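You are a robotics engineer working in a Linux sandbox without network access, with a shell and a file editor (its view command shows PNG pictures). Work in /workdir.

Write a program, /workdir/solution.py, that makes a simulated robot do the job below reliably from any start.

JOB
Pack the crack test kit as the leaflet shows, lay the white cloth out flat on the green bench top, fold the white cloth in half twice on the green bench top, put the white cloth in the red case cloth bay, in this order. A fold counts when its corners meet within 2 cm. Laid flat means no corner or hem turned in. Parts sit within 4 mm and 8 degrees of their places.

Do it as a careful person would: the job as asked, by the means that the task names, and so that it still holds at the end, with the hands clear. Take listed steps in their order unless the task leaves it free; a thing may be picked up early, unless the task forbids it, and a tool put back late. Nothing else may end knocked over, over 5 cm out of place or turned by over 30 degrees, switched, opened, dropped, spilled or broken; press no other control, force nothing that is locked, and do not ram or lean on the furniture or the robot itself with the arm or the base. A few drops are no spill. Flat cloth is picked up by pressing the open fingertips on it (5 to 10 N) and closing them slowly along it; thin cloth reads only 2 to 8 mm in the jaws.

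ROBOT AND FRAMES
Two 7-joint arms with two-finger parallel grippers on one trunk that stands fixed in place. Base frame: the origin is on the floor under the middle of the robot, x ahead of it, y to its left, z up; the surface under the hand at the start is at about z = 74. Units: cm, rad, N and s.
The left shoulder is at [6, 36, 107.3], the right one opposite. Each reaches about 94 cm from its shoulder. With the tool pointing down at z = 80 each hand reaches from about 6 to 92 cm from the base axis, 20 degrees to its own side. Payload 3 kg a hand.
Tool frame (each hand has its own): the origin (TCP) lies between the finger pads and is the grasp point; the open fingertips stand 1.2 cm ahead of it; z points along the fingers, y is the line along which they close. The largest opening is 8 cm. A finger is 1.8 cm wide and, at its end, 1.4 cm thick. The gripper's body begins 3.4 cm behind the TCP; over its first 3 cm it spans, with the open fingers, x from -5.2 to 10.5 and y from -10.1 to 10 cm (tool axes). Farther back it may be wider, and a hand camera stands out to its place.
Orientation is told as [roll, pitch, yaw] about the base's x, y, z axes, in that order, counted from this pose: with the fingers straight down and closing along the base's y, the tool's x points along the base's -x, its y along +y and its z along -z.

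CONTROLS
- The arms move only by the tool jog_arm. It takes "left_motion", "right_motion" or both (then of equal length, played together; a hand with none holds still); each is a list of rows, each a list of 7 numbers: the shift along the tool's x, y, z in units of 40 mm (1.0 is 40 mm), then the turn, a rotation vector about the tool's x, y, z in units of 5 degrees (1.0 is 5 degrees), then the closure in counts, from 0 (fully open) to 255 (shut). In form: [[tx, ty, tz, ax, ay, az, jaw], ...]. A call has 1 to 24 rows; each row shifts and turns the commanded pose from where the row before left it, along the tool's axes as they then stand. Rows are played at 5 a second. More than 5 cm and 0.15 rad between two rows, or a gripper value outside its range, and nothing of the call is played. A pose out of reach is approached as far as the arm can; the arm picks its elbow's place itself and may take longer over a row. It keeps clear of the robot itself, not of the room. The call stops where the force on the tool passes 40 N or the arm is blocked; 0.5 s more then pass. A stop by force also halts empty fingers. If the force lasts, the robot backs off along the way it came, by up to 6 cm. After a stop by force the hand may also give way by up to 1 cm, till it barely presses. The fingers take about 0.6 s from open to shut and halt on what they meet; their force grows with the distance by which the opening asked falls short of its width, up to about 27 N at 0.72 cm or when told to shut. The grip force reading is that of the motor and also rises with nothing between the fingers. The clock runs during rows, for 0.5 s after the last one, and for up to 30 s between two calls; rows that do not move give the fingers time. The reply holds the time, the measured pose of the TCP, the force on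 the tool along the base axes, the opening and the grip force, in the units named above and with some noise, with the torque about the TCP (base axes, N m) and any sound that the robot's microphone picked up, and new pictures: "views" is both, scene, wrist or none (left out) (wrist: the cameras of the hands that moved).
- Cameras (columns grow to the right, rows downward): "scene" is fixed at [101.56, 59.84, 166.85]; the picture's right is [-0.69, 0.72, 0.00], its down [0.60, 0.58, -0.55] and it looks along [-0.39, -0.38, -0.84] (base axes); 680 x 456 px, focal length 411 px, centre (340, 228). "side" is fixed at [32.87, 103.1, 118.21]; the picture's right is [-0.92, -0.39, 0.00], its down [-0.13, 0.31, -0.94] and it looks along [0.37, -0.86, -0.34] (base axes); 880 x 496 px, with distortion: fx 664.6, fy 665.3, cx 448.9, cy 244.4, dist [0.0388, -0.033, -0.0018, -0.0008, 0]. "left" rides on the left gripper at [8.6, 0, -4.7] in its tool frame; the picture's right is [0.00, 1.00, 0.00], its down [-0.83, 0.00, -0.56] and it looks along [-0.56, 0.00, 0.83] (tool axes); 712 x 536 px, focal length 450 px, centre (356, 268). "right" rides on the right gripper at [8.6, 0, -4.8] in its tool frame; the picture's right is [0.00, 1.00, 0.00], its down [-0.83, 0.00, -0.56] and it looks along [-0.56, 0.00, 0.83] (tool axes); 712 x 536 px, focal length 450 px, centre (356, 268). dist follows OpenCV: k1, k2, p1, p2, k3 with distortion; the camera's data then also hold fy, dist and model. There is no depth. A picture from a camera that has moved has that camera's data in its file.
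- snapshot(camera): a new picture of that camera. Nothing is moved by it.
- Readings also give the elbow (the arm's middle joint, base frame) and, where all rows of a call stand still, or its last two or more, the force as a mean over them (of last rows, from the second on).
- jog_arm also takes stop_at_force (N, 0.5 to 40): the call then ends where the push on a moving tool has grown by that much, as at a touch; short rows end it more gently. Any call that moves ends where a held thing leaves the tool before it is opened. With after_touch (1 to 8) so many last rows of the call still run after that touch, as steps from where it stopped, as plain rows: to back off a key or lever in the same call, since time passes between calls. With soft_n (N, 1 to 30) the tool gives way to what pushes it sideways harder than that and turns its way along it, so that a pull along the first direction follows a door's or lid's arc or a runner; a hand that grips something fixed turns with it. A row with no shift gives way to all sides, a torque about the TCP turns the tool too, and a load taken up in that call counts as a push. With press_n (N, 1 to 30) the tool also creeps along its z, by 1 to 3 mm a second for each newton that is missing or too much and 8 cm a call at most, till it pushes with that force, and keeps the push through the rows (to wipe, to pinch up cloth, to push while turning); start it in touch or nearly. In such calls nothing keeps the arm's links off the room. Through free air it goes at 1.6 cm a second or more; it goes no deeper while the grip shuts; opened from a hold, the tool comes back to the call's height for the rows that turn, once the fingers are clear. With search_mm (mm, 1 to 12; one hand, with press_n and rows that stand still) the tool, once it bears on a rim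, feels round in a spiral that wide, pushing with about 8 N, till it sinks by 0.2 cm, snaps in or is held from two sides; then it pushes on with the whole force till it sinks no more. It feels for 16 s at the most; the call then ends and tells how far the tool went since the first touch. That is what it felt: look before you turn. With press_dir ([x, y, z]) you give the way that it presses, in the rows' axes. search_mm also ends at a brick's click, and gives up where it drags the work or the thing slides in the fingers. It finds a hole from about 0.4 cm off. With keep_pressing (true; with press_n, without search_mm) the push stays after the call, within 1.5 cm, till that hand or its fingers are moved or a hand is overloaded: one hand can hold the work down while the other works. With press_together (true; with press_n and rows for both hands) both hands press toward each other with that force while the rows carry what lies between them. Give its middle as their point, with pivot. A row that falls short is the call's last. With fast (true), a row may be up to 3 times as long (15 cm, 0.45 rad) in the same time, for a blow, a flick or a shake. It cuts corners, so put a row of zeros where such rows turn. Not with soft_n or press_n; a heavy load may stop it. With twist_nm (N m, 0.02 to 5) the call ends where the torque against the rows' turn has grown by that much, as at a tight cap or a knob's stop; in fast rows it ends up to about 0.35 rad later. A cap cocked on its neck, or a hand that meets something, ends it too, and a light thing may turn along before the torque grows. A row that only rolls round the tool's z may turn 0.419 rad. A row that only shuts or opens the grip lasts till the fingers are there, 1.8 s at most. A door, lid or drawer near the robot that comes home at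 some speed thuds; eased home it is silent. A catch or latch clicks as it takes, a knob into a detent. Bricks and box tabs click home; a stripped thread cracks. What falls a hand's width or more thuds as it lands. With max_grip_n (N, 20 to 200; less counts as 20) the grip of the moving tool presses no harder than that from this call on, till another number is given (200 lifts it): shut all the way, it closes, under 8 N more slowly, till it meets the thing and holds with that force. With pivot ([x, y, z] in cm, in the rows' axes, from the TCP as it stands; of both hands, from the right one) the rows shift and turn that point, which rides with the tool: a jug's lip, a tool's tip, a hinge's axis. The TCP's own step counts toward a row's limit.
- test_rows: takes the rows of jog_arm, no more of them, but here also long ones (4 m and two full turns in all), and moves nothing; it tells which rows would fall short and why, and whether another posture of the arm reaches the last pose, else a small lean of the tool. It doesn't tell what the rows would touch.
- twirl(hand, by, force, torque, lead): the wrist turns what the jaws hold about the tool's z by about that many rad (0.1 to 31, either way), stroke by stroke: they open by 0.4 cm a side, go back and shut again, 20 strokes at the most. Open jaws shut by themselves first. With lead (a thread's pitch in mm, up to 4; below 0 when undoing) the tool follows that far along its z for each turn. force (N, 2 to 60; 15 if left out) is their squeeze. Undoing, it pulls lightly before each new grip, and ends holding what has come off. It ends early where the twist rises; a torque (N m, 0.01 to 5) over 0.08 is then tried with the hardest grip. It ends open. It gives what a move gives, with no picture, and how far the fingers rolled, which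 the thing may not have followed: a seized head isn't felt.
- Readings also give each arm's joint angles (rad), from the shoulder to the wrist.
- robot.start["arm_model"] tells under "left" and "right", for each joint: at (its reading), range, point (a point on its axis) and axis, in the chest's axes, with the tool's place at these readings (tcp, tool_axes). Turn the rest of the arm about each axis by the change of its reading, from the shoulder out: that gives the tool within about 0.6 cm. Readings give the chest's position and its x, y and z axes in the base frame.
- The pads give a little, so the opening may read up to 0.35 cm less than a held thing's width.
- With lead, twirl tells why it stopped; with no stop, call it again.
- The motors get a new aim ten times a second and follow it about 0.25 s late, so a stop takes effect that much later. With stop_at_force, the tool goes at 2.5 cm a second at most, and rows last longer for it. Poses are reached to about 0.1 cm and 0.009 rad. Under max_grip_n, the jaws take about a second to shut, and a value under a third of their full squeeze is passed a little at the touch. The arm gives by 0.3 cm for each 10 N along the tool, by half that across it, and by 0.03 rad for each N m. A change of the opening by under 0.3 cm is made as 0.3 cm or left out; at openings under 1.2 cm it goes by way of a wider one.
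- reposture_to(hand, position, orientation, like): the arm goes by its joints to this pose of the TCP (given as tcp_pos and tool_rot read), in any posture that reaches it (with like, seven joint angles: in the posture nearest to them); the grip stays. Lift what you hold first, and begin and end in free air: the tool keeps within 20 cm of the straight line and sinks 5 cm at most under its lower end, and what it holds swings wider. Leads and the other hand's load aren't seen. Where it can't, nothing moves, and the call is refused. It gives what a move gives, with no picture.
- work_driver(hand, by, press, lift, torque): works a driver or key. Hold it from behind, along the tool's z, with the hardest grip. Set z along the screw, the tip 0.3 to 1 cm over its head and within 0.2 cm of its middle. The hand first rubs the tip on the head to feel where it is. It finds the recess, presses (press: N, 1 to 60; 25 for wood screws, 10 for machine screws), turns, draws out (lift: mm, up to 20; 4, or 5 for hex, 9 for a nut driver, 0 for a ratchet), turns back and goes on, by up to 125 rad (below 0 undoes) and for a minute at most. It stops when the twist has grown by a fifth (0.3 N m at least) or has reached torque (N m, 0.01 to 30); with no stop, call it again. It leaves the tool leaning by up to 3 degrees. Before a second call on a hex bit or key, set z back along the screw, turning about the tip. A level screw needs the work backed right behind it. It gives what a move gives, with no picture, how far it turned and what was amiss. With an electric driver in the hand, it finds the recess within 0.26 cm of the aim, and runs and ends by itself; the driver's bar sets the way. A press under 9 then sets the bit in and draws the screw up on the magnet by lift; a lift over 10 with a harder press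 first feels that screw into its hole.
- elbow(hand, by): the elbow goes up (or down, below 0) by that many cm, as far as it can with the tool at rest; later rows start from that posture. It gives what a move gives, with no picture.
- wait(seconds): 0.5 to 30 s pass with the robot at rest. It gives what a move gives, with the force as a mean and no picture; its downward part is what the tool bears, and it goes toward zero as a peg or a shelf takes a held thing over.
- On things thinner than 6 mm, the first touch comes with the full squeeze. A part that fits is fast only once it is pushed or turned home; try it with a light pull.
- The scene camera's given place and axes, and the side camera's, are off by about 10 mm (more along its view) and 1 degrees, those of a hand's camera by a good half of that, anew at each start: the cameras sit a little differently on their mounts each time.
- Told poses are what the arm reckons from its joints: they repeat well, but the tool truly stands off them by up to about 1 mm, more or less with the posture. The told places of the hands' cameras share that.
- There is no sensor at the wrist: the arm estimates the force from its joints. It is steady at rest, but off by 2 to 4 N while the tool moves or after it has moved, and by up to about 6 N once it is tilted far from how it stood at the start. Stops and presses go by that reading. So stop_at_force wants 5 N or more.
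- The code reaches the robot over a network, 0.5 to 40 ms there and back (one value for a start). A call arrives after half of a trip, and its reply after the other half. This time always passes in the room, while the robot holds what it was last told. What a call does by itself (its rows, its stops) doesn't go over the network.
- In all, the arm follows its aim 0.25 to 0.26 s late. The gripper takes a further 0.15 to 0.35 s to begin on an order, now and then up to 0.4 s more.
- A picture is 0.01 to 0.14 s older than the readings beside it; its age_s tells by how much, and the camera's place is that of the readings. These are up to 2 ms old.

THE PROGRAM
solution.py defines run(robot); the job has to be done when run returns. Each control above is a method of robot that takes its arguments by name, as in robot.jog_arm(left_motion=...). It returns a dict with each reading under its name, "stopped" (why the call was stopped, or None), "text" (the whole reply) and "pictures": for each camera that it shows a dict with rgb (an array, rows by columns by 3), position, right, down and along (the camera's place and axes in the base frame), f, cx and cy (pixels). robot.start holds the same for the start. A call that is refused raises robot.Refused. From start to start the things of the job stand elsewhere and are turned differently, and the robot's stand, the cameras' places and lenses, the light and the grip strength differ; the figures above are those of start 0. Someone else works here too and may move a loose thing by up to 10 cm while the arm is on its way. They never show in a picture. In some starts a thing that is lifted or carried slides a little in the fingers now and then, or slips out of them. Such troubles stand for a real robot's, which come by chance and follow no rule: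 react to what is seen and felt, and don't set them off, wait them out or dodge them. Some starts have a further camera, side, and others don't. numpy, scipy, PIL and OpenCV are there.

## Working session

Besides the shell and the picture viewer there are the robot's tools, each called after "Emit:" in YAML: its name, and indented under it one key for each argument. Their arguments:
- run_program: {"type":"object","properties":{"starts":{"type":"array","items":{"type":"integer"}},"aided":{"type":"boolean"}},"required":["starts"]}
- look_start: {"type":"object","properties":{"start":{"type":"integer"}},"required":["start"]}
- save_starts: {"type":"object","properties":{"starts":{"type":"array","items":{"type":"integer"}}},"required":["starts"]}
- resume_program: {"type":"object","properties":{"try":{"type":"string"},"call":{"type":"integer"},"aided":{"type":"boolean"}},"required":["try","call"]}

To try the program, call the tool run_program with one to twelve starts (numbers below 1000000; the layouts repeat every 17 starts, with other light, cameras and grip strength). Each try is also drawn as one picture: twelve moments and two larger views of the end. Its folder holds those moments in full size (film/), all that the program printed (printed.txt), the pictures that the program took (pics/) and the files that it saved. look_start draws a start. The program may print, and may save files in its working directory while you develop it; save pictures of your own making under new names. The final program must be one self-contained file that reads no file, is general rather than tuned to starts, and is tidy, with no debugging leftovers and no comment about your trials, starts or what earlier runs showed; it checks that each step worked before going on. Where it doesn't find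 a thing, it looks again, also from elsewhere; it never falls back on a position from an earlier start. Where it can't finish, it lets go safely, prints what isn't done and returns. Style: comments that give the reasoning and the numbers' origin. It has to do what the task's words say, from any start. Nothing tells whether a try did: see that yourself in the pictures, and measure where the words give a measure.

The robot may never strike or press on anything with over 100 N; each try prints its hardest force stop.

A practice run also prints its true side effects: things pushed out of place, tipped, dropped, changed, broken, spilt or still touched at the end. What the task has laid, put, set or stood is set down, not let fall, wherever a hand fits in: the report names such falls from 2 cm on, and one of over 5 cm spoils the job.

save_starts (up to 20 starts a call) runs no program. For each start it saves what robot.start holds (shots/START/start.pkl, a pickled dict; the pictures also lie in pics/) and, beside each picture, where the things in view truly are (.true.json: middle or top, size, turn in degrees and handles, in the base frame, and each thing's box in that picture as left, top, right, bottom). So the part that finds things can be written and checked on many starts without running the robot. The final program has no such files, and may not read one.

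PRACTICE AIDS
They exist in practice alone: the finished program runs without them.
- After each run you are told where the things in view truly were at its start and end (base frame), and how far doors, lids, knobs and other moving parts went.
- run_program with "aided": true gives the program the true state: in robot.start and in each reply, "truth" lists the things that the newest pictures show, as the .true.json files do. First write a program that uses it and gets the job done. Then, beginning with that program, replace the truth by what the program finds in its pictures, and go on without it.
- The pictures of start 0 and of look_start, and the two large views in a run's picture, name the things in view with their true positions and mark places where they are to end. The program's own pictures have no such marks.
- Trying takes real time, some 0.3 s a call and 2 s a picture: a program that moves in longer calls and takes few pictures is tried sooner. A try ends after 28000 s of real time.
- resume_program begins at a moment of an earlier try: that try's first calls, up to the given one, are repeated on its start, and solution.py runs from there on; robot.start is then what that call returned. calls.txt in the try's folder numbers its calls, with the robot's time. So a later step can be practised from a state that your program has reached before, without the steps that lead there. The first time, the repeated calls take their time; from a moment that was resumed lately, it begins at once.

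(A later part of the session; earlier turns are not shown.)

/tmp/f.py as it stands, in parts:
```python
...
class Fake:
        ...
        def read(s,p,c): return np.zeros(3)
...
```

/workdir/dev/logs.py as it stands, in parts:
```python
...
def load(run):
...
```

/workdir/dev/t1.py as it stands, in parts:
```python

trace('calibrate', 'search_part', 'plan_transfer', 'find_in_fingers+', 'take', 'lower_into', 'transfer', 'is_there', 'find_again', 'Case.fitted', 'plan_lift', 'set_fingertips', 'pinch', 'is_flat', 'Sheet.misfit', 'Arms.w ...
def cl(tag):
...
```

Emit:
run_program:
  starts: [34,35,37,38,39,42,44,45,46,48,49,50]
  aided: true

```text
start 34: the program ran to its end; ended at 561 s after 266 calls; force stops 0; side effects: none; picture: runs/047_start34/film.png
truly, at the start (base frame, cm): blue cleaner can middle [62.3, -3.9, 81.5], turned 177.0 degrees; red dye can middle [53.9, 6.2, 81.5], turned 50.0 degrees; white developer can middle [69.1, 4.5, 81.5], turned 162.0 degrees; inspection torch middle [83.4, 5.4, 79.6], turned -112.0 degrees; stand magnifier middle [79.1, 14.3, 76.3], turned 12.0 degrees; brass block brush middle [61.7, 12.3, 76.0], turned 2.0 degrees; white cloth middle [64.5, -20.3, 74.6], its own corners [[53.1, -20.0, 74.2], [47.1, -36.6, 74.1], [78.0, -23.4, 74.1], [82.1, -2.6, 74.1]], 54% lying open; green bench top top [70.5, 5.0, 74.0], turned -90.0 degrees; red case cloth bay top [55.9, 38.8, 74.4], turned -90.0 degrees; red case middle [60.5, 35.0, 76.4], turned -90.0 degrees; test kit leaflet middle [92.4, 44.8, 87.3], turned -90.0 degrees
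truly, at the end (base frame, cm): blue cleaner can middle [72.6, 45.5, 81.9], turned 176.0 degrees; red dye can middle [72.6, 36.0, 81.9], turned 50.0 degrees; white developer can middle [72.6, 26.4, 81.9], turned 162.0 degrees; inspection torch middle [64.7, 23.6, 80.0], turned -112.0 degrees; stand magnifier middle [58.4, 23.6, 76.7], turned -57.0 degrees; brass block brush middle [49.7, 23.7, 76.4], turned -90.0 degrees; white cloth middle [55.0, 37.9, 74.9], its own corners [[64.2, 29.8, 75.5], [62.3, 29.2, 74.5], [63.4, 27.9, 74.8], [63.3, 27.7, 74.9]], 27% lying open; green bench top top [70.5, 5.0, 74.0], turned -90.0 degrees; red case cloth bay top [55.9, 38.9, 74.4], turned -90.0 degrees
packed 229 flat 0.97 strip 1.7/1.2 square 2.1 bay 2.3

start 35: the program ran to its end; ended at 466 s after 239 calls; force stops 1, the hardest at 40 N; side effects: none; picture: runs/047_start35/film.png
truly, at the start (base frame, cm): blue cleaner can middle [44.2, 1.9, 81.5], turned -177.0 degrees; red dye can middle [59.7, -5.0, 81.5], turned -22.0 degrees; white developer can middle [68.3, -8.5, 81.5], turned -19.0 degrees; inspection torch middle [53.0, -16.0, 79.6], turned 59.0 degrees; stand magnifier middle [66.2, 4.3, 76.3], turned -122.0 degrees; brass block brush middle [40.2, -16.1, 76.0], turned -31.0 degrees; white cloth middle [55.8, -35.0, 74.6], its own corners [[45.0, -31.4, 74.2], [34.5, -45.6, 74.1], [67.9, -41.7, 74.1], [77.8, -23.0, 74.1]], 54% lying open; green bench top top [65.5, -5.0, 74.0], turned -90.0 degrees; red case cloth bay top [50.9, 28.8, 74.4], turned -90.0 degrees; red case middle [55.5, 25.0, 76.4], turned -90.0 degrees; test kit leaflet middle [84.6, 33.9, 87.3], turned -90.0 degrees
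truly, at the end (base frame, cm): blue cleaner can middle [67.5, 35.4, 81.9], turned -178.0 degrees; red dye can middle [67.5, 26.0, 81.9], turned -23.0 degrees; white developer can middle [67.5, 16.5, 81.9], turned -19.0 degrees; inspection torch middle [59.7, 13.6, 80.0], turned 82.0 degrees; stand magnifier middle [53.5, 13.6, 76.7], turned 39.0 degrees; brass block brush middle [44.7, 13.6, 76.4], turned 90.0 degrees; white cloth middle [50.7, 27.8, 74.8], its own corners [[60.0, 19.2, 74.7], [58.6, 18.9, 74.5], [58.0, 17.7, 74.8], [57.8, 17.6, 75.5]], 27% lying open; green bench top top [65.5, -5.0, 74.0], turned -90.0 degrees; red case cloth bay top [50.9, 28.8, 74.4], turned -90.0 degrees
packed 237 flat 0.99 strip 0.2/0.4 square 2.0 bay 2.7

start 37: the program ran to its end; ended at 525 s after 274 calls; force stops 5, the hardest at 40 N; side effects: none; picture: runs/047_start37/film.png
truly, at the start (base frame, cm): blue cleaner can middle [37.2, -11.1, 81.5], turned 73.0 degrees; red dye can middle [57.2, -3.4, 81.5], turned 30.0 degrees; white developer can middle [56.6, -12.1, 81.5], turned -7.0 degrees; inspection torch middle [71.7, -6.1, 79.6], turned 84.0 degrees; stand magnifier middle [49.1, -3.9, 76.3], turned -22.0 degrees; brass block brush middle [43.0, -17.3, 76.0], turned -88.0 degrees; white cloth middle [51.9, -35.9, 74.6], its own corners [[40.6, -33.9, 74.2], [32.3, -49.5, 74.1], [64.8, -41.0, 74.1], [71.9, -21.0, 74.1]], 54% lying open; green bench top top [60.5, -10.0, 74.0], turned -90.0 degrees; red case cloth bay top [45.9, 23.8, 74.4], turned -90.0 degrees; red case middle [50.5, 20.0, 76.4], turned -90.0 degrees; test kit leaflet middle [79.0, 28.4, 87.3], turned -90.0 degrees
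truly, at the end (base frame, cm): blue cleaner can middle [62.6, 30.4, 81.9], turned 73.0 degrees; red dye can middle [62.5, 21.0, 81.9], turned 30.0 degrees; white developer can middle [62.6, 11.5, 81.9], turned -6.0 degrees; inspection torch middle [54.8, 8.6, 80.0], turned 95.0 degrees; stand magnifier middle [48.6, 8.6, 76.7], turned -11.0 degrees; brass block brush middle [39.6, 8.7, 76.4], turned -90.0 degrees; white cloth middle [45.7, 23.1, 74.9], its own corners [[57.1, 17.1, 74.5], [53.2, 14.0, 74.5], [51.4, 12.6, 75.4], [53.7, 12.6, 76.1]], 30% lying open; green bench top top [60.5, -10.0, 74.0], turned -90.0 degrees; red case cloth bay top [45.9, 23.8, 74.4], turned -90.0 degrees; red case middle [50.5, 20.0, 76.4], turned -90.0 degrees; test kit leaflet middle [79.0, 28.4, 87.3], turned -90.0 degrees
packed 219 flat 0.98 strip 0.9/0.7 square 4.7 <run_path>.Unfinished: the cloth does not lie within the bay

start 38: the program ran to its end; ended at 620 s after 307 calls; force stops 0; side effects: none; picture: runs/047_start38/film.png
truly, at the start (base frame, cm): blue cleaner can middle [42.8, -0.1, 81.5], turned 172.0 degrees; red dye can middle [51.5, 7.1, 81.5], turned 2.0 degrees; white developer can middle [62.9, 5.4, 81.5], turned 22.0 degrees; inspection torch middle [75.2, 5.0, 79.6], turned -5.0 degrees; stand magnifier middle [64.2, -1.6, 76.3], turned -1.0 degrees; brass block brush middle [52.8, -4.5, 76.0], turned -30.0 degrees; white cloth middle [62.6, -30.4, 74.6], its own corners [[51.7, -26.7, 74.2], [41.2, -40.9, 74.1], [74.6, -37.3, 74.1], [84.5, -18.4, 74.1]], 54% lying open; green bench top top [65.5, 0.0, 74.0], turned -90.0 degrees; red case cloth bay top [50.9, 33.8, 74.4], turned -90.0 degrees; red case middle [55.5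, 30.0, 76.4], turned -90.0 degrees
truly, at the end (base frame, cm): blue cleaner can middle [67.5, 40.5, 81.9], turned 172.0 degrees; red dye can middle [67.6, 31.0, 81.9], turned 2.0 degrees; white developer can middle [67.6, 21.4, 81.9], turned 18.0 degrees; inspection torch middle [59.8, 18.7, 80.0], turned -17.0 degrees; stand magnifier middle [53.5, 18.5, 76.7], turned -1.0 degrees; brass block brush middle [44.6, 18.6, 76.5], turned -90.0 degrees; white cloth middle [55.3, -18.3, 74.2], its own corners [[35.0, -11.0, 74.1], [61.3, -37.8, 74.7], [61.1, -37.6, 74.1], [37.1, -8.4, 74.1]], 52% lying open; red case cloth bay top [50.9, 33.8, 74.4], turned -90.0 degrees; red case middle [55.5, 30.0, 76.4], turned -90.0 degrees
packed 243 flat 0.99 strip 3.3/0.3 RuntimeError: cap

start 39: the program ran to its end; ended at 579 s after 298 calls; force stops 0; side effects: none; picture: runs/047_start39/film.png
truly, at the start (base frame, cm): blue cleaner can middle [61.9, 8.2, 81.5], turned 164.0 degrees; red dye can middle [66.8, -1.0, 81.5], turned 25.0 degrees; white developer can middle [44.6, 1.7, 81.5], turned 43.0 degrees; inspection torch middle [54.7, 10.8, 79.6], turned -81.0 degrees; stand magnifier middle [38.5, 15.0, 76.3], turned -17.0 degrees; brass block brush middle [46.7, 11.2, 76.0], turned 71.0 degrees; white cloth middle [59.8, -27.9, 74.6], its own corners [[48.9, -24.7, 74.2], [38.7, -38.7, 74.1], [72.0, -34.5, 74.1], [81.5, -15.5, 74.1]], 53% lying open; green bench top top [65.5, 5.0, 74.0], turned -90.0 degrees; red case cloth bay top [50.9, 38.8, 74.4], turned -90.0 degrees; red case middle [55.5, 35.0, 76.4], turned -90.0 degrees; test kit leaflet middle [85.0, 34.4, 87.3], turned -89.0 degrees
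truly, at the end (base frame, cm): blue cleaner can middle [67.6, 45.4, 81.9], turned 165.0 degrees; red dye can middle [67.6, 36.0, 81.9], turned 25.0 degrees; white developer can middle [67.5, 26.5, 81.9], turned 43.0 degrees; inspection torch middle [59.8, 23.6, 80.0], turned -81.0 degrees; stand magnifier middle [53.5, 23.5, 76.7], turned -97.0 degrees; brass block brush middle [44.6, 23.7, 76.4], turned 91.0 degrees; white cloth middle [50.5, 37.6, 75.4], its own corners [[60.6, 34.2, 74.8], [58.5, 27.9, 74.7], [54.3, 24.9, 77.7], [51.7, 26.7, 78.4]], 28% lying open; green bench top top [65.5, 5.0, 74.0], turned -90.0 degrees; red case cloth bay top [50.9, 38.9, 74.4], turned -90.0 degrees; red case middle [55.5, 35.0, 76.4], turned -90.0 degrees; test kit leaflet middle [85.0, 34.4, 87.3], turned -89.0 degrees
packed 246 flat 0.98 strip 3.7/1.1 square 16.3 <run_path>.Unfinished: the cloth does not lie within the bay

start 42: the program ran to its end; ended at 506 s after 259 calls; force stops 0; side effects: none; picture: runs/047_start42/film.png
truly, at the start (base frame, cm): blue cleaner can middle [53.9, 13.1, 81.5], turned 120.0 degrees; red dye can middle [63.8, 7.8, 81.5], turned -47.0 degrees; white developer can middle [62.3, -0.2, 81.5], turned -178.0 degrees; inspection torch middle [72.0, 5.9, 79.6], turned -177.0 degrees; stand magnifier middle [77.5, -2.4, 76.3], turned 78.0 degrees; brass block brush middle [50.5, 0.2, 76.0], turned 30.0 degrees; white cloth middle [65.1, -22.1, 74.6], its own corners [[53.8, -20.7, 74.2], [46.1, -36.3, 74.1], [78.3, -26.7, 74.1], [84.5, -6.4, 74.1]], 53% lying open; green bench top top [75.5, 5.0, 74.0], turned -90.0 degrees; red case cloth bay top [60.9, 38.8, 74.4], turned -90.0 degrees; red case middle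 [65.5, 35.0, 76.4], turned -90.0 degrees
truly, at the end (base frame, cm): blue cleaner can middle [77.6, 45.6, 81.9], turned 121.0 degrees; red dye can middle [77.5, 36.0, 81.9], turned -49.0 degrees; white developer can middle [77.6, 26.4, 81.9], turned -180.0 degrees; inspection torch middle [69.8, 23.6, 80.0], turned -177.0 degrees; stand magnifier middle [63.6, 23.6, 76.7], turned 89.0 degrees; brass block brush middle [54.7, 23.7, 76.4], turned 90.0 degrees; white cloth middle [59.6, 37.6, 75.2], its own corners [[71.5, 32.8, 74.5], [69.4, 28.2, 74.5], [61.5, 26.4, 77.5], [59.1, 26.5, 78.5]], 30% lying open; green bench top top [75.5, 5.0, 74.0], turned -90.0 degrees; red case cloth bay top [60.9, 38.9, 74.4], turned -90.0 degrees; red case middle [65.5, 35.0, 76.4], turned -90.0 degrees; test kit leaflet middle [96.7, 30.7, 87.3], turned -91.0 degrees
packed 224 flat 0.99 strip 2.7/1.1 square 16.5 <run_path>.Unfinished: the cloth does not lie within the bay

start 44: the program ran to its end; ended at 622 s after 308 calls; force stops 0; side effects: none; picture: runs/047_start44/film.png
truly, at the start (base frame, cm): blue cleaner can middle [46.1, -1.8, 81.5], turned 44.0 degrees; red dye can middle [36.8, -11.2, 81.5], turned -18.0 degrees; white developer can middle [59.7, 1.7, 81.5], turned 50.0 degrees; inspection torch middle [45.9, 5.9, 79.6], turned 58.0 degrees; stand magnifier middle [54.5, -10.5, 76.3], turned 14.0 degrees; brass block brush middle [35.8, 2.9, 76.0], turned 47.0 degrees; white cloth middle [57.4, -35.6, 74.6], its own corners [[47.4, -29.9, 74.2], [34.4, -41.8, 74.1], [68.0, -44.5, 74.1], [81.2, -28.0, 74.1]], 54% lying open; green bench top top [60.5, -5.0, 74.0], turned -90.0 degrees; red case cloth bay top [45.9, 28.8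, 74.4], turned -90.0 degrees; red case middle [50.5, 25.0, 76.4], turned -90.0 degrees; test kit leaflet middle [80.9, 36.3, 87.3], turned -90.0 degrees
truly, at the end (base frame, cm): blue cleaner can middle [62.5, 35.5, 81.9], turned 20.0 degrees; red dye can middle [62.5, 26.0, 81.9], turned -18.0 degrees; white developer can middle [62.6, 16.5, 81.9], turned 50.0 degrees; inspection torch middle [54.6, 13.6, 80.0], turned 70.0 degrees; stand magnifier middle [48.4, 13.6, 76.7], turned 14.0 degrees; brass block brush middle [39.7, 13.6, 76.4], turned 90.0 degrees; white cloth middle [50.0, -23.4, 74.2], its own corners [[29.5, -15.4, 74.1], [54.6, -43.4, 74.1], [56.5, -42.5, 74.1], [32.2, -14.1, 74.1]], 53% lying open; green bench top top [60.5, -5.0, 74.0], turned -90.0 degrees; red case cloth bay top [45.9, 28.8, 74.4], turned -90.0 degrees
packed 269 flat 0.99 RuntimeError: cap

start 45: the program ran to its end; ended at 570 s after 303 calls; force stops 0; side effects: none; picture: runs/047_start45/film.png
truly, at the start (base frame, cm): blue cleaner can middle [53.0, -1.3, 81.5], turned 112.0 degrees; red dye can middle [74.9, -15.7, 81.5], turned 174.0 degrees; white developer can middle [67.5, -6.1, 81.5], turned 19.0 degrees; inspection torch middle [44.6, -13.0, 79.6], turned 113.0 degrees; stand magnifier middle [54.1, -12.1, 76.3], turned 167.0 degrees; brass block brush middle [75.2, -3.6, 76.0], turned 17.0 degrees; white cloth middle [65.3, -37.2, 74.6], its own corners [[54.1, -34.5, 74.2], [44.9, -49.4, 74.2], [77.9, -43.1, 74.1], [86.2, -23.5, 74.1]], 54% lying open; green bench top top [70.5, -10.0, 74.0], turned -90.0 degrees; red case cloth bay top [55.9, 23.8, 74.4], turned -90.0 degrees; red case middle [60.5, 20.0, 76.4], turned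 -90.0 degrees; test kit leaflet middle [91.0, 25.3, 87.3], turned -92.0 degrees
truly, at the end (base frame, cm): blue cleaner can middle [72.5, 30.5, 81.9], turned 112.0 degrees; red dye can middle [72.5, 21.0, 81.9], turned -140.0 degrees; white developer can middle [72.6, 11.5, 81.9], turned 16.0 degrees; inspection torch middle [64.8, 8.6, 80.0], turned 147.0 degrees; stand magnifier middle [58.6, 8.6, 76.7], turned 167.0 degrees; brass block brush middle [49.7, 8.6, 76.4], turned -90.0 degrees; white cloth middle [55.3, 23.9, 74.9], its own corners [[64.7, 13.8, 74.5], [64.5, 15.9, 74.5], [61.6, 14.0, 74.5], [59.7, 12.6, 75.0]], 27% lying open; green bench top top [70.5, -10.0, 74.0], turned -90.0 degrees; red case cloth bay top [55.9, 23.8, 74.4], turned -90.0 degrees; red case middle [60.5, 20.0, 76.4], turned -90.0 degrees; test kit leaflet middle [91.0, 25.3, 87.3], turned -92.0 degrees
packed 268 flat 0.97 strip 1.0/1.3 square 7.6 <run_path>.Unfinished: the cloth does not lie within the bay

start 46: the program ran to its end; ended at 540 s after 259 calls; force stops 1, the hardest at 45 N; side effects: none; picture: runs/047_start46/film.png
truly, at the start (base frame, cm): blue cleaner can middle [54.0, -1.4, 81.5], turned -66.0 degrees; red dye can middle [54.6, 13.9, 81.5], turned -123.0 degrees; white developer can middle [75.8, 12.4, 81.5], turned -15.0 degrees; inspection torch middle [85.8, 9.1, 79.6], turned 121.0 degrees; stand magnifier middle [64.3, 3.7, 76.3], turned -21.0 degrees; brass block brush middle [55.1, 5.8, 76.0], turned 104.0 degrees; white cloth middle [61.6, -25.0, 74.6], its own corners [[50.8, -21.2, 74.2], [40.0, -35.1, 74.1], [73.5, -32.0, 74.1], [83.8, -13.5, 74.1]], 54% lying open; green bench top top [70.5, 5.0,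 74.0], turned -90.0 degrees; red case cloth bay top [55.9, 38.8, 74.4], turned -90.0 degrees; red case middle [60.5, 35.0, 76.4], turned -90.0 degrees
truly, at the end (base frame, cm): blue cleaner can middle [72.6, 45.5, 81.9], turned -41.0 degrees; red dye can middle [72.6, 36.0, 81.9], turned -120.0 degrees; white developer can middle [72.6, 26.4, 81.9], turned -15.0 degrees; inspection torch middle [64.6, 23.6, 80.0], turned 121.0 degrees; stand magnifier middle [58.6, 23.6, 76.7], turned -78.0 degrees; brass block brush middle [48.6, 23.7, 77.5], turned 90.0 degrees; white cloth middle [60.9, -17.3, 75.7], its own corners [[60.0, -3.7, 74.1], [51.6, -23.0, 74.1], [65.7, -22.2, 75.0], [76.6, -6.5, 74.1]], 38% lying open; green bench top top [70.5, 5.0, 74.0], turned -90.0 degrees; red case cloth bay top [55.9, 38.8, 74.4], turned -90.0 degrees
packed 303 MISHAP MISHAP

start 48: the program ran to its end; ended at 498 s after 265 calls; force stops 5, the hardest at 40 N; side effects: none; picture: runs/047_start48/film.png
truly, at the start (base frame, cm): blue cleaner can middle [47.8, 9.8, 81.5], turned -33.0 degrees; red dye can middle [28.6, -4.8, 81.5], turned 111.0 degrees; white developer can middle [57.6, 8.9, 81.5], turned 161.0 degrees; inspection torch middle [46.4, -5.0, 79.6], turned -57.0 degrees; stand magnifier middle [31.2, 6.5, 76.3], turned 35.0 degrees; brass block brush middle [38.3, 2.7, 76.0], turned -9.0 degrees; white cloth middle [51.3, -22.9, 74.6], its own corners [[40.0, -21.6, 74.2], [32.4, -37.3, 74.1], [64.5, -27.2, 74.1], [70.5, -6.8, 74.1]], 54% lying open; green bench top top [55.5, 5.0, 74.0], turned -90.0 degrees; red case cloth bay top [40.9, 38.8, 74.4], turned -90.0 degrees; red case middle [45.5, 35.0, 76.4], turned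 -90.0 degrees; test kit leaflet middle [74.3, 44.5, 87.3], turned -91.0 degrees
truly, at the end (base frame, cm): blue cleaner can middle [57.6, 45.4, 81.9], turned -33.0 degrees; red dye can middle [57.6, 35.9, 81.9], turned 111.0 degrees; white developer can middle [57.6, 26.4, 81.9], turned 158.0 degrees; inspection torch middle [49.7, 23.6, 80.0], turned -46.0 degrees; stand magnifier middle [43.5, 23.5, 76.7], turned 35.0 degrees; brass block brush middle [34.6, 23.8, 76.6], turned 91.0 degrees; white cloth middle [39.8, 37.9, 75.3], its own corners [[49.7, 32.7, 74.6], [48.9, 29.1, 74.5], [37.9, 25.6, 79.1], [40.4, 25.4, 78.1]], 29% lying open; green bench top top [55.5, 5.0, 74.0], turned -90.0 degrees; red case cloth bay top [40.9, 38.9, 74.4], turned -90.0 degrees; red case middle [45.5, 35.0, 76.4], turned -90.0 degrees; test kit leaflet middle [74.3, 44.5, 87.3], turned -91.0 degrees
packed 248 flat 0.99 strip 1.0/0.3 square 15.0 <run_path>.Unfinished: the cloth does not lie within the bay

start 49: the program ran to its end; ended at 286 s after 157 calls; force stops 1, the hardest at 40 N; side effects: none; picture: runs/047_start49/film.png
truly, at the start (base frame, cm): blue cleaner can middle [51.5, 18.0, 81.5], turned -11.0 degrees; red dye can middle [56.6, 4.2, 81.5], turned 56.0 degrees; white developer can middle [76.7, 16.5, 81.5], turned 130.0 degrees; inspection torch middle [65.5, 19.1, 79.6], turned 94.0 degrees; stand magnifier middle [48.1, 8.2, 76.3], turned 114.0 degrees; brass block brush middle [70.7, 7.7, 76.0], turned -67.0 degrees; white cloth middle [60.2, -17.9, 74.6], its own corners [[48.9, -16.2, 74.2], [41.0, -32.0, 74.1], [73.3, -22.6, 74.1], [79.7, -2.3, 74.1]], 53% lying open; green bench top top [65.5, 10.0, 74.0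], turned -90.0 degrees; red case cloth bay top [50.9, 43.8, 74.4], turned -90.0 degrees; red case middle [55.5, 40.0, 76.4], turned -90.0 degrees
truly, at the end (base frame, cm): blue cleaner can middle [67.5, 50.5, 81.9], turned 4.0 degrees; red dye can middle [67.5, 41.0, 81.9], turned 60.0 degrees; white developer can middle [67.5, 31.4, 81.9], turned 130.0 degrees; inspection torch middle [59.7, 28.7, 80.0], turned 94.0 degrees; stand magnifier middle [53.6, 28.7, 76.7], turned -177.0 degrees; brass block brush middle [44.7, 28.7, 76.4], turned -90.0 degrees; white cloth middle [60.2, -17.9, 74.6], its own corners [[48.9, -16.2, 74.2], [41.0, -32.0, 74.1], [73.3, -22.6, 74.1], [79.7, -2.3, 74.1]], 53% lying open; green bench top top [65.5, 10.0, 74.0], turned -90.0 degrees; red case cloth bay top [50.9, 43.9, 74.4], turned -90.0 degrees; red case middle [55.5, 40.0, 76.4], turned -90.0 degrees
 <run_path>.Unfinished: not to be seen: magnifier

start 50: the program ran to its end; ended at 265 s after 171 calls; force stops 0; side effects: none; picture: runs/047_start50/film.png
truly, at the start (base frame, cm): blue cleaner can middle [46.8, -1.9, 81.5], turned 161.0 degrees; red dye can middle [62.2, 6.4, 81.5], turned 62.0 degrees; white developer can middle [79.2, -1.1, 81.5], turned -156.0 degrees; inspection torch middle [54.9, -10.1, 79.6], turned 177.0 degrees; stand magnifier middle [70.6, -8.3, 76.3], turned -158.0 degrees; brass block brush middle [73.1, 8.8, 76.0], turned -126.0 degrees; white cloth middle [63.9, -31.1, 74.6], its own corners [[52.7, -28.3, 74.2], [43.5, -43.4, 74.1], [76.5, -37.0, 74.1], [84.8, -17.4, 74.1]], 54% lying open; green bench top top [70.5, 0.0, 74.0], turned -90.0 degrees; red case cloth bay top [55.9, 33.8, 74.4],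 turned -90.0 degrees; red case middle [60.5, 30.0, 76.4], turned -90.0 degrees
truly, at the end (base frame, cm): blue cleaner can middle [72.5, 40.4, 81.9], turned 161.0 degrees; red dye can middle [72.5, 31.0, 81.9], turned 62.0 degrees; white developer can middle [72.4, 21.4, 81.9], turned -155.0 degrees; inspection torch middle [64.8, 18.6, 80.0], turned -161.0 degrees; stand magnifier middle [58.6, 18.6, 76.7], turned -135.0 degrees; brass block brush middle [76.4, 7.2, 75.3], turned -116.0 degrees; white cloth middle [63.9, -31.1, 74.6], its own corners [[52.7, -28.3, 74.2], [43.5, -43.4, 74.1], [76.5, -37.0, 74.1], [84.8, -17.4, 74.1]], 54% lying open; green bench top top [70.5, 0.0, 74.0], turned -90.0 degrees; red case cloth bay top [55.9, 33.8, 74.4], turned -90.0 degrees
 <run_path>.Unfinished: no hand can get at the brush
```

```bash
cd /workdir
for n in 34 35 37 38 39 42 44 45 46 48; do echo "== $n"; grep -E "CLOTH|MISHAP|pinch|would_reach|is_flat" runs/047_start$n/notes.txt | sed 's/Arms.would_reach//; s/  */ /g' | cut -c1-150 | awk '{printf "%s | ", $0} END {print ""}' | cut -c1-1100; done
```

```text
== 34
[139 239s] is_flat -> False | [148 259s] is_flat -> False | [160 296s] pinch -> False | [163 304s] is_flat -> False | [175 337s] pinch -> False | [178 346s] is_flat -> False | [187 366s] pinch -> True | [198 395s] is_flat -> True | [198 395s] CLOTH flat 0.97 [[42.4, 8.4, 74.1], [45.4, -28.8, 74.1], [81.5, -25.8, 74.1], [79.4, 10.3, 74.1]] 0.97 75.30 | [199 395s] -> True | [210 432s] pinch -> True | [219 459s] CLOTH strip 1.7/1.2 [[42.2, -3.1, 74.1], [65.4, -32.4, 74.5], [66.3, -33.2, 74.1], [41.9, -4.8, 74.1]] 0.53 75.90 | [220 459s] -> True | [230 484s] pinch -> True | [240 510s] CLOTH square 2.1 [[45.9, -9.9, 74.4], [47.3, -9.6, 74.1], [45.9, -10.2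, 74.1], [45.3, -10.1, 74.1]] 0.25 76.60 | [257 543s] pinch -> True | [265 558s] CLOTH bay 2.3 [[64.2, 29.8, 75.5], [62.3, 29.2, 74.5], [63.4, 27.9, 74.8], [63.3, 27.7, 74.9]] 0.27 77.10 | 
== 35
[143 246s] is_flat -> False | [152 267s] is_flat -> False | [161 286s] pinch -> True | [172 318s] is_flat -> True | [172 318s] CLOTH flat 0.99 [[37.9, -0.4, 74.1], [38.8, -37.5, 74.1], [75.5, -36.2, 74.1], [74.7, 0.3, 74.1]] 0.99 75.00 | [173 318s] -> True | [182 338s] pinch -> True | [191 366s] CLOTH strip 0.2/0.4 [[37.5, -13.2, 74.2], [60.5, -42.5, 74.4], [60.9, -42.6, 74.1], [37.5, -13.4, 74.1]] 0.51 76.00 | [192 366s] -> False | [193 366s] -> True | [203 388s] pinch -> True | [213 414s] CLOTH square 2.0 [[42.1, -21.7, 74.2], [42.8, -21.1, 74.1], [41.4, -20.5, 74.1], [41.1, -20.1, 74.1]] 0.27 76.60 | [230 446s] pinch -> True | [238 462s] CLOTH bay 2.7 [[60.0, 19.2, 74.7], [58.6, 18.9, 74.5], [58.0, 17.7, 74.8], [57.8, 17.6, 75.5]] 0.27 77.20 | 
== 37
[133 227s] is_flat -> False | [142 246s] is_flat -> False | [151 270s] pinch -> True | [162 299s] is_flat -> True | [162 299s] CLOTH flat 0.98 [[32.9, -5.5, 74.1], [33.7, -42.7, 74.1], [70.0, -41.8, 74.2], [69.8, -5.4, 74.2]] 0.98 75.10 | [163 299s] -> True | [174 341s] pinch -> True | [183 369s] CLOTH strip 0.9/0.7 [[31.8, -17.8, 74.1], [55.4, -47.1, 74.3], [56.1, -47.3, 74.1], [32.3, -18.5, 74.1]] 0.51 76.70 | [184 369s] -> False | [185 369s] -> False | [186 369s] -> False | [198 392s] pinch -> True | [208 419s] CLOTH square 4.7 [[36.6, -26.0, 74.1], [38.4, -23.5, 74.1], [36.9, -21.3, 74.1], [35.6, -24.5, 74.1]] 0.27 77.40 | [228 456s] pinch -> False | [237 469s] pinch -> True | 
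== 38
[145 250s] is_flat -> False | [154 271s] is_flat -> False | [166 297s] pinch -> False | [169 306s] is_flat -> False | [179 331s] pinch -> True | [190 361s] is_flat -> False | [202 383s] pinch -> False | [207 393s] is_flat -> False | [216 413s] is_flat -> False | [225 431s] is_flat -> False | [234 449s] is_flat -> False | [246 473s] pinch -> False | [249 480s] is_flat -> False | [261 503s] pinch -> False | [264 510s] is_flat -> False | [276 533s] pinch -> False | [279 540s] is_flat -> True | [279 540s] CLOTH flat 0.99 [[37.1, -16.8, 74.1], [63.0, -43.7, 75.2], [90.2, -19.8, 74.1], [64.5, 7.8, 74.2]] 0.99 75.20 | [280 540s] -> True | [291 580s] pinch -> True | [301 611s] CLOTH strip 3.3/0.3 [[35.0, -11.0, 74.1], [61.3, -37.8, 74.7], [61.1, -37.6, 74.1], [37.1, -8.4, 74.1]] 0.52 75.50 | [302 611s] -> True |  if not pinch(w, sheet, {hand: pose.but(gap=gap) for hand, pose in stations[1].items()}, force): |  File "solution.py", line 1371, in pinch | 
== 39
[147 254s] is_flat -> False | [156 273s] is_flat -> False | [165 292s] pinch -> True | [176 322s] is_flat -> False | [188 345s] pinch -> False | [193 355s] is_flat -> True | [193 355s] CLOTH flat 0.98 [[37.3, 7.8, 74.2], [38.1, -29.2, 74.1], [75.3, -28.2, 74.6], [73.0, 9.1, 74.2]] 0.98 75.10 | [194 355s] -> True | [205 391s] pinch -> True | [216 422s] CLOTH strip 3.7/1.1 [[36.4, -5.6, 74.2], [61.6, -33.9, 74.2], [60.9, -33.0, 74.1], [38.5, -2.5, 74.1]] 0.51 75.60 | [217 422s] -> True | [220 432s] pinch -> False | [224 438s] -> True | [233 457s] pinch -> True | [243 483s] CLOTH square 16.3 [[42.8, -14.0, 74.3], [40.8, -9.8, 74.1], [35.9, -0.6, 74.5], [36.7, 1.1, 76.0]] 0.32 76.80 | [261 522s] pinch -> True | 
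== 42
[134 232s] is_flat -> False | [143 252s] is_flat -> False | [152 272s] pinch -> True | [163 302s] is_flat -> True | [163 302s] CLOTH flat 0.99 [[48.1, 6.0, 74.1], [47.6, -31.0, 74.1], [84.4, -31.6, 74.1], [85.1, 5.4, 74.1]] 0.99 75.10 | [164 302s] -> True | [175 334s] pinch -> True | [184 362s] CLOTH strip 2.7/1.1 [[46.8, -6.4, 74.1], [72.7, -33.4, 74.2], [71.9, -32.6, 74.1], [47.8, -3.9, 74.1]] 0.51 75.50 | [185 362s] -> False | [186 362s] -> True | [195 386s] pinch -> True | [205 413s] CLOTH square 16.5 [[53.1, -13.6, 74.1], [50.7, -11.5, 74.1], [47.1, -2.1, 74.1], [45.1, 0.8, 74.1]] 0.31 76.90 | [222 447s] pinch -> True | 
== 44
[159 277s] is_flat -> False | [168 299s] is_flat -> False | [180 323s] pinch -> False | [183 331s] is_flat -> False | [195 356s] pinch -> False | [198 365s] is_flat -> False | [210 389s] pinch -> False | [213 397s] is_flat -> False | [222 414s] is_flat -> False | [231 438s] pinch -> True | [242 470s] is_flat -> False | [253 493s] is_flat -> False | [265 517s] pinch -> False | [270 527s] is_flat -> False | [282 551s] pinch -> False | [287 561s] is_flat -> True | [287 561s] CLOTH flat 0.99 [[35.5, -0.4, 74.1], [38.0, -37.3, 74.1], [74.6, -36.2, 75.0], [72.6, -0.1, 75.1]] 0.99 75.10 | [288 561s] -> True | [299 594s] pinch -> True | 
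== 45
[159 276s] is_flat -> False | [168 299s] is_flat -> False | [177 319s] pinch -> True | [188 350s] is_flat -> True | [188 350s] CLOTH flat 0.97 [[42.5, -7.0, 74.1], [44.5, -44.2, 74.1], [81.1, -41.7, 74.1], [79.4, -5.1, 74.1]] 0.97 75.60 | [189 350s] -> True | [198 370s] pinch -> True | [207 398s] CLOTH strip 1.0/1.3 [[41.5, -17.4, 74.1], [64.5, -47.3, 74.1], [65.8, -47.4, 74.1], [42.1, -18.2, 74.1]] 0.51 76.30 | [208 398s] -> False | [209 398s] -> True | [225 426s] pinch -> False | [229 433s] -> False | [230 433s] -> True | [239 454s] pinch -> True | [249 482s] CLOTH square 7.6 [[44.3, -26.5, 74.1], [51.2, -29.8, 74.1], [47.4, -27.7, 74.1], [45.0, -26.2, 74.1]] 0.29 76.20 | [266 514s] pinch -> True | 
== 46
[172 311s] is_flat -> False | [181 331s] is_flat -> False | [193 356s] pinch -> False | [196 364s] is_flat -> False | [208 393s] pinch -> False | [211 401s] is_flat -> False | [222 442s] pinch -> True | [223 444s] MISHAP stopped in row 4 (right hand): the held thing left the tool; the commanded pose is now the measured one | [233 472s] is_flat -> False | [242 490s] is_flat -> False | [252 517s] pinch -> True | [253 520s] MISHAP stopped in row 10 (left hand): the force on the tool passed its limit at 45 N (the readings are from after the stop); the commanded  | 
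== 48
[149 255s] is_flat -> False | [158 279s] pinch -> True | [169 309s] is_flat -> True | [169 309s] CLOTH flat 0.99 [[28.1, 9.9, 74.1], [28.9, -27.2, 74.1], [65.7, -26.2, 74.1], [64.5, 10.8, 74.4]] 0.99 75.00 | [170 309s] -> True | [179 333s] pinch -> True | [188 361s] CLOTH strip 1.0/0.3 [[27.3, -5.1, 74.3], [52.1, -33.3, 74.3], [51.8, -33.2, 74.1], [28.0, -4.4, 74.1]] 0.50 77.20 | [189 361s] -> True | [201 380s] pinch -> True | [211 410s] CLOTH square 15.0 [[30.4, -12.1, 74.1], [38.4, -7.6, 74.1], [27.1, 1.7, 74.9], [25.5, 0.1, 74.1]] 0.29 77.00 | [228 442s] pinch -> True | 
```

```bash
cd /workdir && for n in 35 37 46 48 49; do echo "== $n"; grep STOP runs/047_start$n/notes.txt | grep -v "changed by as much" | cut -c1-190; done
```

```text
== 35
[201 385s] STOP stopped in row 6 (right hand): the force on the tool passed its limit at 40 N (the readings are from after the stop); the commanded pose is now the measured one
== 37
[193 385s] STOP stopped in row 10 (right hand): the force on the tool passed its limit at 40 N (the readings are from after the stop); the commanded pose is now the measured one
[194 386s] STOP stopped in row 2 (right hand): the force on the tool passed its limit at 40 N (the readings are from after the stop); the commanded pose is now the measured one
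[195 387s] STOP stopped in row 2 (right hand): the force on the tool passed its limit at 40 N (the readings are from after the stop); the commanded pose is now the measured one
[196 389s] STOP stopped in row 2 (right hand): the force on the tool passed its limit at 40 N (the readings are from after the stop); the commanded pose is now the measured one
[197 390s] STOP stopped in row 3 (right hand): the force on the tool passed its limit at 40 N (the readings are from after the stop); the commanded pose is now the measured one
== 46
[223 444s] STOP stopped in row 4 (right hand): the held thing left the tool; the commanded pose is now the measured one
[253 520s] STOP stopped in row 10 (left hand): the force on the tool passed its limit at 45 N (the readings are from after the stop); the commanded pose is now the measured one
== 48
[73 146s] STOP stopped in row 3 (left hand): the held thing left the tool; the commanded pose is now the measured one
[196 373s] STOP stopped in row 4 (right hand): the force on the tool passed its limit at 40 N (the readings are from after the stop); the commanded pose is now the measured one
[197 374s] STOP stopped in row 2 (right hand): the force on the tool passed its limit at 40 N (the readings are from after the stop); the commanded pose is now the measured one
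[198 376s] STOP stopped in row 2 (right hand): the force on the tool passed its limit at 40 N (the readings are from after the stop); the commanded pose is now the measured one
[199 378s] STOP stopped in row 3 (right hand): the force on the tool passed its limit at 40 N (the readings are from after the stop); the commanded pose is now the measured one
[200 379s] STOP stopped in row 2 (right hand): the force on the tool passed its limit at 40 N (the readings are from after the stop); the commanded pose is now the measured one
== 49
[129 234s] STOP stopped in row 1 (left hand): the force on the tool passed its limit at 40 N (the readings are from after the stop); the commanded pose is now the measured one
```

```bash
cd /workdir && cat > tools/pinches.py <<'E'
import sys,pickle,glob,re,numpy as np
def cl(e):
    for t in e.get('truth') or []:
        if t['name']=='white cloth': return np.array(t['own_corners'])
for d in sorted(sum([glob.glob('/workdir/runs/'+a) for a in sys.argv[2:]],[])):
    L=pickle.load(open(d+'/log.pkl','rb')); N=open(d+'/notes.txt').read().split('\n'); last=None
    for l in N:
        m=re.match(r'\[(\d+) ',l)
        if 'set_fingertips' in l: last=int(m.group(1))
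        if ' pinch ' in l and last:
            j=int(m.group(1)); k=L[last][1]
            if 'press_n' not in k or str(k['press_n']) not in sys.argv[1].split(','): continue
            H=[h for h in ('left','right') if h+'_motion' in k]; e=L[last][2]
            up=next(i for i in range(last+1,j+1) if 'press_n' not in L[i][1]); u=L[up][2]; c=L[up-1][2]
            s=f"{d[-2:]}:{last} {l.split()[-1][0]} n{up-last-1}"
            for h in H: s+=f" | {h[0]} z{e[h+'_tcp_pos'][2]} r{e[h+'_tool_rot'][0]:+.3f} p{e[h+'_tool_rot'][1]:+.2f} y{e[h+'_tool_rot'][2]:+.2f} F{e[h+'_wrist_force'][2]:.0f}>{c[h+'_wrist_force'][2]:.0f} dz{c[h+'_tcp_pos'][2]-e[h+'_tcp_pos'][2]:+.2f} w{c[h+'_width']}>{u[h+'_width']} g{u[h+'_grip_force']:.0f}"
            a,b=cl(e),cl(c)
            if a is not None and b is not None: s+=' mv'+str(np.linalg.norm((b-a)[:,:2],axis=1).round(1).tolist())
            print(s)
E
python tools/pinches.py 7 '047_*'
```

```text
34:155 F n1 | l z75.39 r+0.002 p-0.00 y-1.35 F7>7 dz+0.01 w0.0>0.0 g14 | r z75.49 r-0.003 p+0.00 y+2.08 F7>8 dz+0.01 w0.23>0.23 g31 mv[0.4, 0.1, 1.1, 0.1]
34:170 F n1 | l z75.38 r+0.002 p+0.00 y-1.41 F7>6 dz+0.00 w0.0>0.0 g19 | r z75.46 r+0.000 p+0.01 y+2.22 F7>10 dz+0.01 w0.23>0.23 g31 mv[0.6, 0.4, 1.1, 0.2]
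34:185 T n1 | l z75.39 r+0.002 p-0.00 y-1.45 F7>8 dz+0.03 w0.88>0.25 g8 | r z75.46 r-0.005 p+0.01 y+2.25 F7>6 dz+0.01 w0.25>0.25 g31 mv[0.7, 0.6, 1.1, 0.9]
35:159 T n1 | l z75.35 r-0.002 p+0.00 y-1.69 F7>8 dz+0.01 w0.72>0.18 g14 | r z75.4 r-0.003 p+0.00 y+1.77 F7>9 dz+0.00 w0.22>0.22 g36 mv[0.4, 0.2, 1.0, 1.0]
37:149 T n1 | l z75.34 r+0.002 p-0.00 y-1.50 F6>7 dz+0.01 w0.2>0.2 g12 | r z75.39 r+0.002 p+0.00 y+1.93 F7>6 dz+0.01 w0.23>0.23 g42 mv[0.1, 0.1, 1.1, 1.4]
38:161 F n1 | l z75.38 r+0.000 p+0.00 y-1.71 F8>8 dz+0.00 w0.0>0.0 g14 | r z75.41 r-0.005 p-0.00 y+1.74 F7>8 dz+0.00 w0.24>0.24 g21 mv[1.0, 0.6, 1.3, 0.1]
38:176 T n2 | l z75.39 r+0.002 p-0.00 y-1.75 F7>7 dz+0.01 w1.02>0.26 g4 | r z75.39 r+0.002 p+0.00 y+1.90 F7>6 dz+0.00 w0.24>0.24 g21 mv[0.3, 0.2, 1.1, 0.8]
38:197 F n1 | l z75.39 r+0.002 p-0.01 y-1.52 F7>6 dz+0.01 w0.0>0.0 g16 | r z75.41 r+0.000 p+0.00 y+1.65 F3>8 dz+0.01 w0.98>0.22 g3 mv[1.4, 0.9, 2.3, 0.6]
38:241 F n1 | l z75.37 r+0.007 p+0.00 y-2.46 F8>8 dz+0.00 w1.03>0.2 g8 | r z75.41 r+0.000 p+0.00 y+0.79 F7>2 dz+0.02 w0.0>0.0 g16 mv[0.4, 0.0, 0.1, 0.2]
38:256 F n1 | l z75.37 r+0.005 p+0.00 y-2.14 F7>8 dz+0.00 w0.0>0.0 g17 | r z75.42 r-0.002 p+0.00 y+0.70 F6>12 dz-0.01 w0.0>0.0 g17 mv[0.4, 0.1, 1.1, 1.2]
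38:271 F n1 | l z75.37 r+0.007 p+0.00 y-2.25 F6>6 dz+0.01 w0.0>0.0 g13 | r z75.42 r+0.000 p+0.00 y+0.75 F3>11 dz-0.02 w0.0>0.0 g16 mv[0.3, 1.4, 2.2, 1.3]Traceback (most recent call last):
  File "/workdir/tools/pinches.py", line 9, in <module>
    if 'set_fingertips' in l: last=int(m.group(1))
                                       ^^^^^^^
AttributeError: 'NoneType' object has no attribute 'group'
```

```bash
cd /workdir && sed -i "s/        m=re.match(r'\\\\\[(\\\\d+) ',l)/&\n        if not m: continue/" tools/pinches.py && python tools/pinches.py 7 '047_*' | tail -n +12 | sed 's/ p[+-]0.0[01]//g; s/ dz[+-]0.0[0-2]//g'; echo; python tools/pinches.py 12,20 '047_*' | sed 's/ p[+-]0.0[01]//g; s/ dz[+-]0.0[0-2]//g'
```

```text
39:163 T n1 | l z75.41 r+0.004 y-1.67 F6>7 w0.91>0.26 g9 | r z75.4 r+0.000 y+1.77 F7>6 w0.23>0.23 g29 mv[0.5, 0.2, 1.1, 0.7]
39:183 F n1 | l z75.42 r+0.002 y-1.47 F6>12 w0.18>0.18 g28 | r z75.38 r-0.004 y+1.64 F10>4 dz+0.03 w0.0>0.0 g23 mv[1.4, 0.5, 2.6, 1.1]
42:150 T n1 | l z75.29 r-0.002 y-1.52 F6>7 w0.16>0.16 g43 | r z75.39 r-0.005 y+1.91 F8>6 w0.16>0.16 g43 mv[0.4, 0.3, 1.3, 1.2]
44:175 F n1 | l z75.29 r+0.000 y-1.84 F7>8 w0.0>0.0 g34 | r z75.38 r+0.001 y+1.57 F6>8 w0.21>0.21 g44 mv[0.5, 0.1, 1.1, 0.3]
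44:190 F n1 | l z75.32 r-0.002 y-1.89 F7>7 w0.0>0.0 g33 | r z75.4 r+0.000 y+1.71 F8>7 w0.19>0.19 g44 mv[0.7, 0.6, 1.0, 0.3]
44:205 F n1 | l z75.3 r+0.002 y-1.93 F7>7 w0.0>0.0 g32 | r z75.39 r+0.000 y+1.76 F6>6 w0.21>0.21 g44 mv[1.0, 0.8, 1.0, 0.2]
44:229 T n1 | l z75.33 r-0.002 y-1.82 F7>7 w0.19>0.19 g16 | r z75.41 r+0.000 y+1.89 F8>6 w0.21>0.21 g45 mv[0.5, 0.2, 1.2, 1.2]
44:260 F n1 | l z75.33 r+0.004 y-1.48 F7>7 dz+0.04 w0.0>0.0 g34 | r z75.37 r-0.002 y+1.62 F6>6 w0.67>0.67 g36 mv[1.3, 0.9, 0.3, 0.3]
44:277 F n1 | l z75.34 r+0.002 y-1.48 F8>7 w0.0>0.0 g34 | r z75.37 r-0.002 y+1.60 F7>7 dz+0.03 w0.8>0.78 g34 mv[0.6, 0.7, 0.1, 0.2]
45:175 T n1 | l z75.43 r+0.003 y-1.61 F6>7 w0.99>0.26 g5 | r z75.36 r-0.002 y+1.86 F7>6 w0.23>0.23 g23 mv[0.2, 0.1, 1.2, 1.0]
46:188 F n1 | l z75.41 r+0.000 y-1.72 F7>7 w0.0>0.0 g30 | r z75.41 r-0.004 y+1.74 F8>6 w0.19>0.19 g39 mv[0.3, 0.1, 1.3, 0.4]
46:203 F n1 | l z75.4 r+0.000 y-1.76 F7>7 w0.0>0.0 g30 | r z75.41 r+0.002 y+1.60 F7>7 w0.24>0.24 g39 mv[0.7, 0.7, 1.3, 0.4]
46:218 T n3 | l z75.41 r+0.002 y-1.80 F6>8 w0.16>0.16 g39 | r z75.42 r+0.000 y+1.81 F7>7 w0.73>0.68 g4 mv[0.8, 0.9, 0.9, 1.0]
46:249 T n2 | l z75.39 r+0.002 y-1.74 F7>7 dz+0.04 w0.19>0.19 g39 | r z75.45 r+0.005 y+1.68 F8>7 w0.27>0.27 g39 mv[0.2, 0.0, 0.4, 1.4]
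48:156 T n1 | l z75.4 r+0.002 y-1.51 F7>7 w0.84>0.25 g11 | r z75.39 r+0.000 y+1.94 F7>7 w0.19>0.19 g36 mv[1.1, 0.5, 1.2, 0.9]

34:206 T n3 | l z75.37 r+0.001 y-1.50 F13>12 w0.45>0.25 g31 | r z75.46 r-0.002 y+1.65 F11>13 w0.3>0.3 g31 mv[3.4, 2.8, 3.3, 2.8]
34:227 T n2 | l z75.39 r+0.000 y-2.47 F20>19 dz+0.03 w0.4>0.4 g31 | r z75.52 r-0.001 y+0.67 F21>18 w0.38>0.38 g31 mv[2.5, 2.8, 2.7, 2.1]
35:180 T n1 | l z75.36 r+0.002 y-1.55 F11>11 w0.28>0.28 g37 | r z75.38 r-0.002 y+1.59 F12>11 w0.3>0.28 g36 mv[4.0, 2.8, 2.9, 2.7]
35:200 T n2 | l z75.48 r+0.000 p-0.14 y-2.48 F19>13 dz+0.04 w0.42>0.42 g10 | r z75.58 r-0.004 p-0.15 y+0.66 F27>18 w0.72>0.4 g36 mv[3.4, 2.5, 2.5, 2.8]
37:170 T n3 | l z75.35 r+0.000 y-1.56 F10>12 w0.26>0.26 g42 | r z75.39 r-0.002 y+1.58 F12>13 w0.26>0.26 g39 mv[4.1, 2.7, 2.4, 2.7]
37:193 T n4 | l z75.59 r+0.000 p-0.29 y-2.49 F4>3 w0.3>0.3 g42 | r z75.69 r+0.000 p-0.30 y+0.66 F5>3 dz+0.09 w1.06>0.36 g42 mv[2.8, 2.0, 1.8, 2.6]
38:287 T n3 | l z75.38 r+0.000 y-0.84 F12>14 w0.74>0.25 g19 | r z75.41 r+0.000 y+2.31 F13>12 dz+0.06 w0.86>0.29 g10 mv[2.2, 2.4, 2.1, 2.2]
39:201 T n3 | l z75.41 r+0.002 y-1.57 F13>11 w0.73>0.26 g27 | r z75.38 r+0.000 y+1.57 F12>12 w0.26>0.26 g28 mv[2.0, 3.7, 4.4, 2.3]
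39:231 T n1 | l z75.43 r+0.002 y-2.49 F20>20 w0.39>0.39 g29 | r z75.45 r+0.000 y+0.66 F19>18 w1.22>1.14 g26 mv[2.5, 2.6, 2.5, 2.6]
42:171 T n3 | l z75.3 r+0.000 y-1.60 F13>12 w0.24>0.24 g43 | r z75.37 r-0.002 y+1.55 F13>11 w0.28>0.28 g21 mv[2.1, 3.5, 3.0, 2.1]
42:193 T n1 | l z75.69 r+0.079 p-0.11 y-2.44 F19>19 dz-0.14 w0.32>0.32 g20 | r z75.57 r+0.000 p-0.15 y+0.70 F20>20 w1.08>1.04 g39 mv[2.7, 3.0, 2.8, 2.7]
44:295 T n3 | l z75.32 r+0.000 y-1.54 F14>12 w0.23>0.23 g44 | r z75.41 r+0.000 y+1.60 F12>10 w0.23>0.23 g40 mv[2.3, 2.7, 4.1, 2.2]
45:196 T n1 | l z75.4 r+0.002 y-1.51 F12>12 w0.3>0.3 g19 | r z75.36 r-0.002 y+1.63 F12>13 w0.26>0.26 g23 mv[3.9, 2.7, 2.5, 2.9]
45:216 F n5 | l z77.14 r+0.379 p-0.07 y-2.53 F6>3 dz-1.18 w0.0>0.0 g17 | r z75.75 r+0.003 p-0.15 y+0.64 F3>0 dz-0.10 w1.25>1.25 g22 mv[4.9, 0.7, 0.6, 4.5]
45:237 T n1 | l z76.98 r+0.342 p-0.14 y-2.38 F20>19 dz-0.88 w1.09>1.09 g23 | r z75.55 r-0.003 p-0.15 y+0.81 F26>20 dz+0.10 w1.02>0.43 g23 mv[2.2, 2.5, 2.6, 2.5]
48:177 T n1 | l z75.39 r+0.002 y-1.55 F14>18 w0.25>0.25 g35 | r z75.39 r+0.002 y+1.58 F5>6 w0.34>0.31 g11 mv[3.2, 2.9, 3.5, 2.6]
48:196 T n4 | l z75.46 r+0.001 y-2.47 F3>4 dz+0.03 w0.34>0.34 g36 | r z75.54 r+0.000 y+0.66 F2>16 dz-0.09 w1.08>1.05 g36 mv[2.5, 3.3, 3.2, 2.2]
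```

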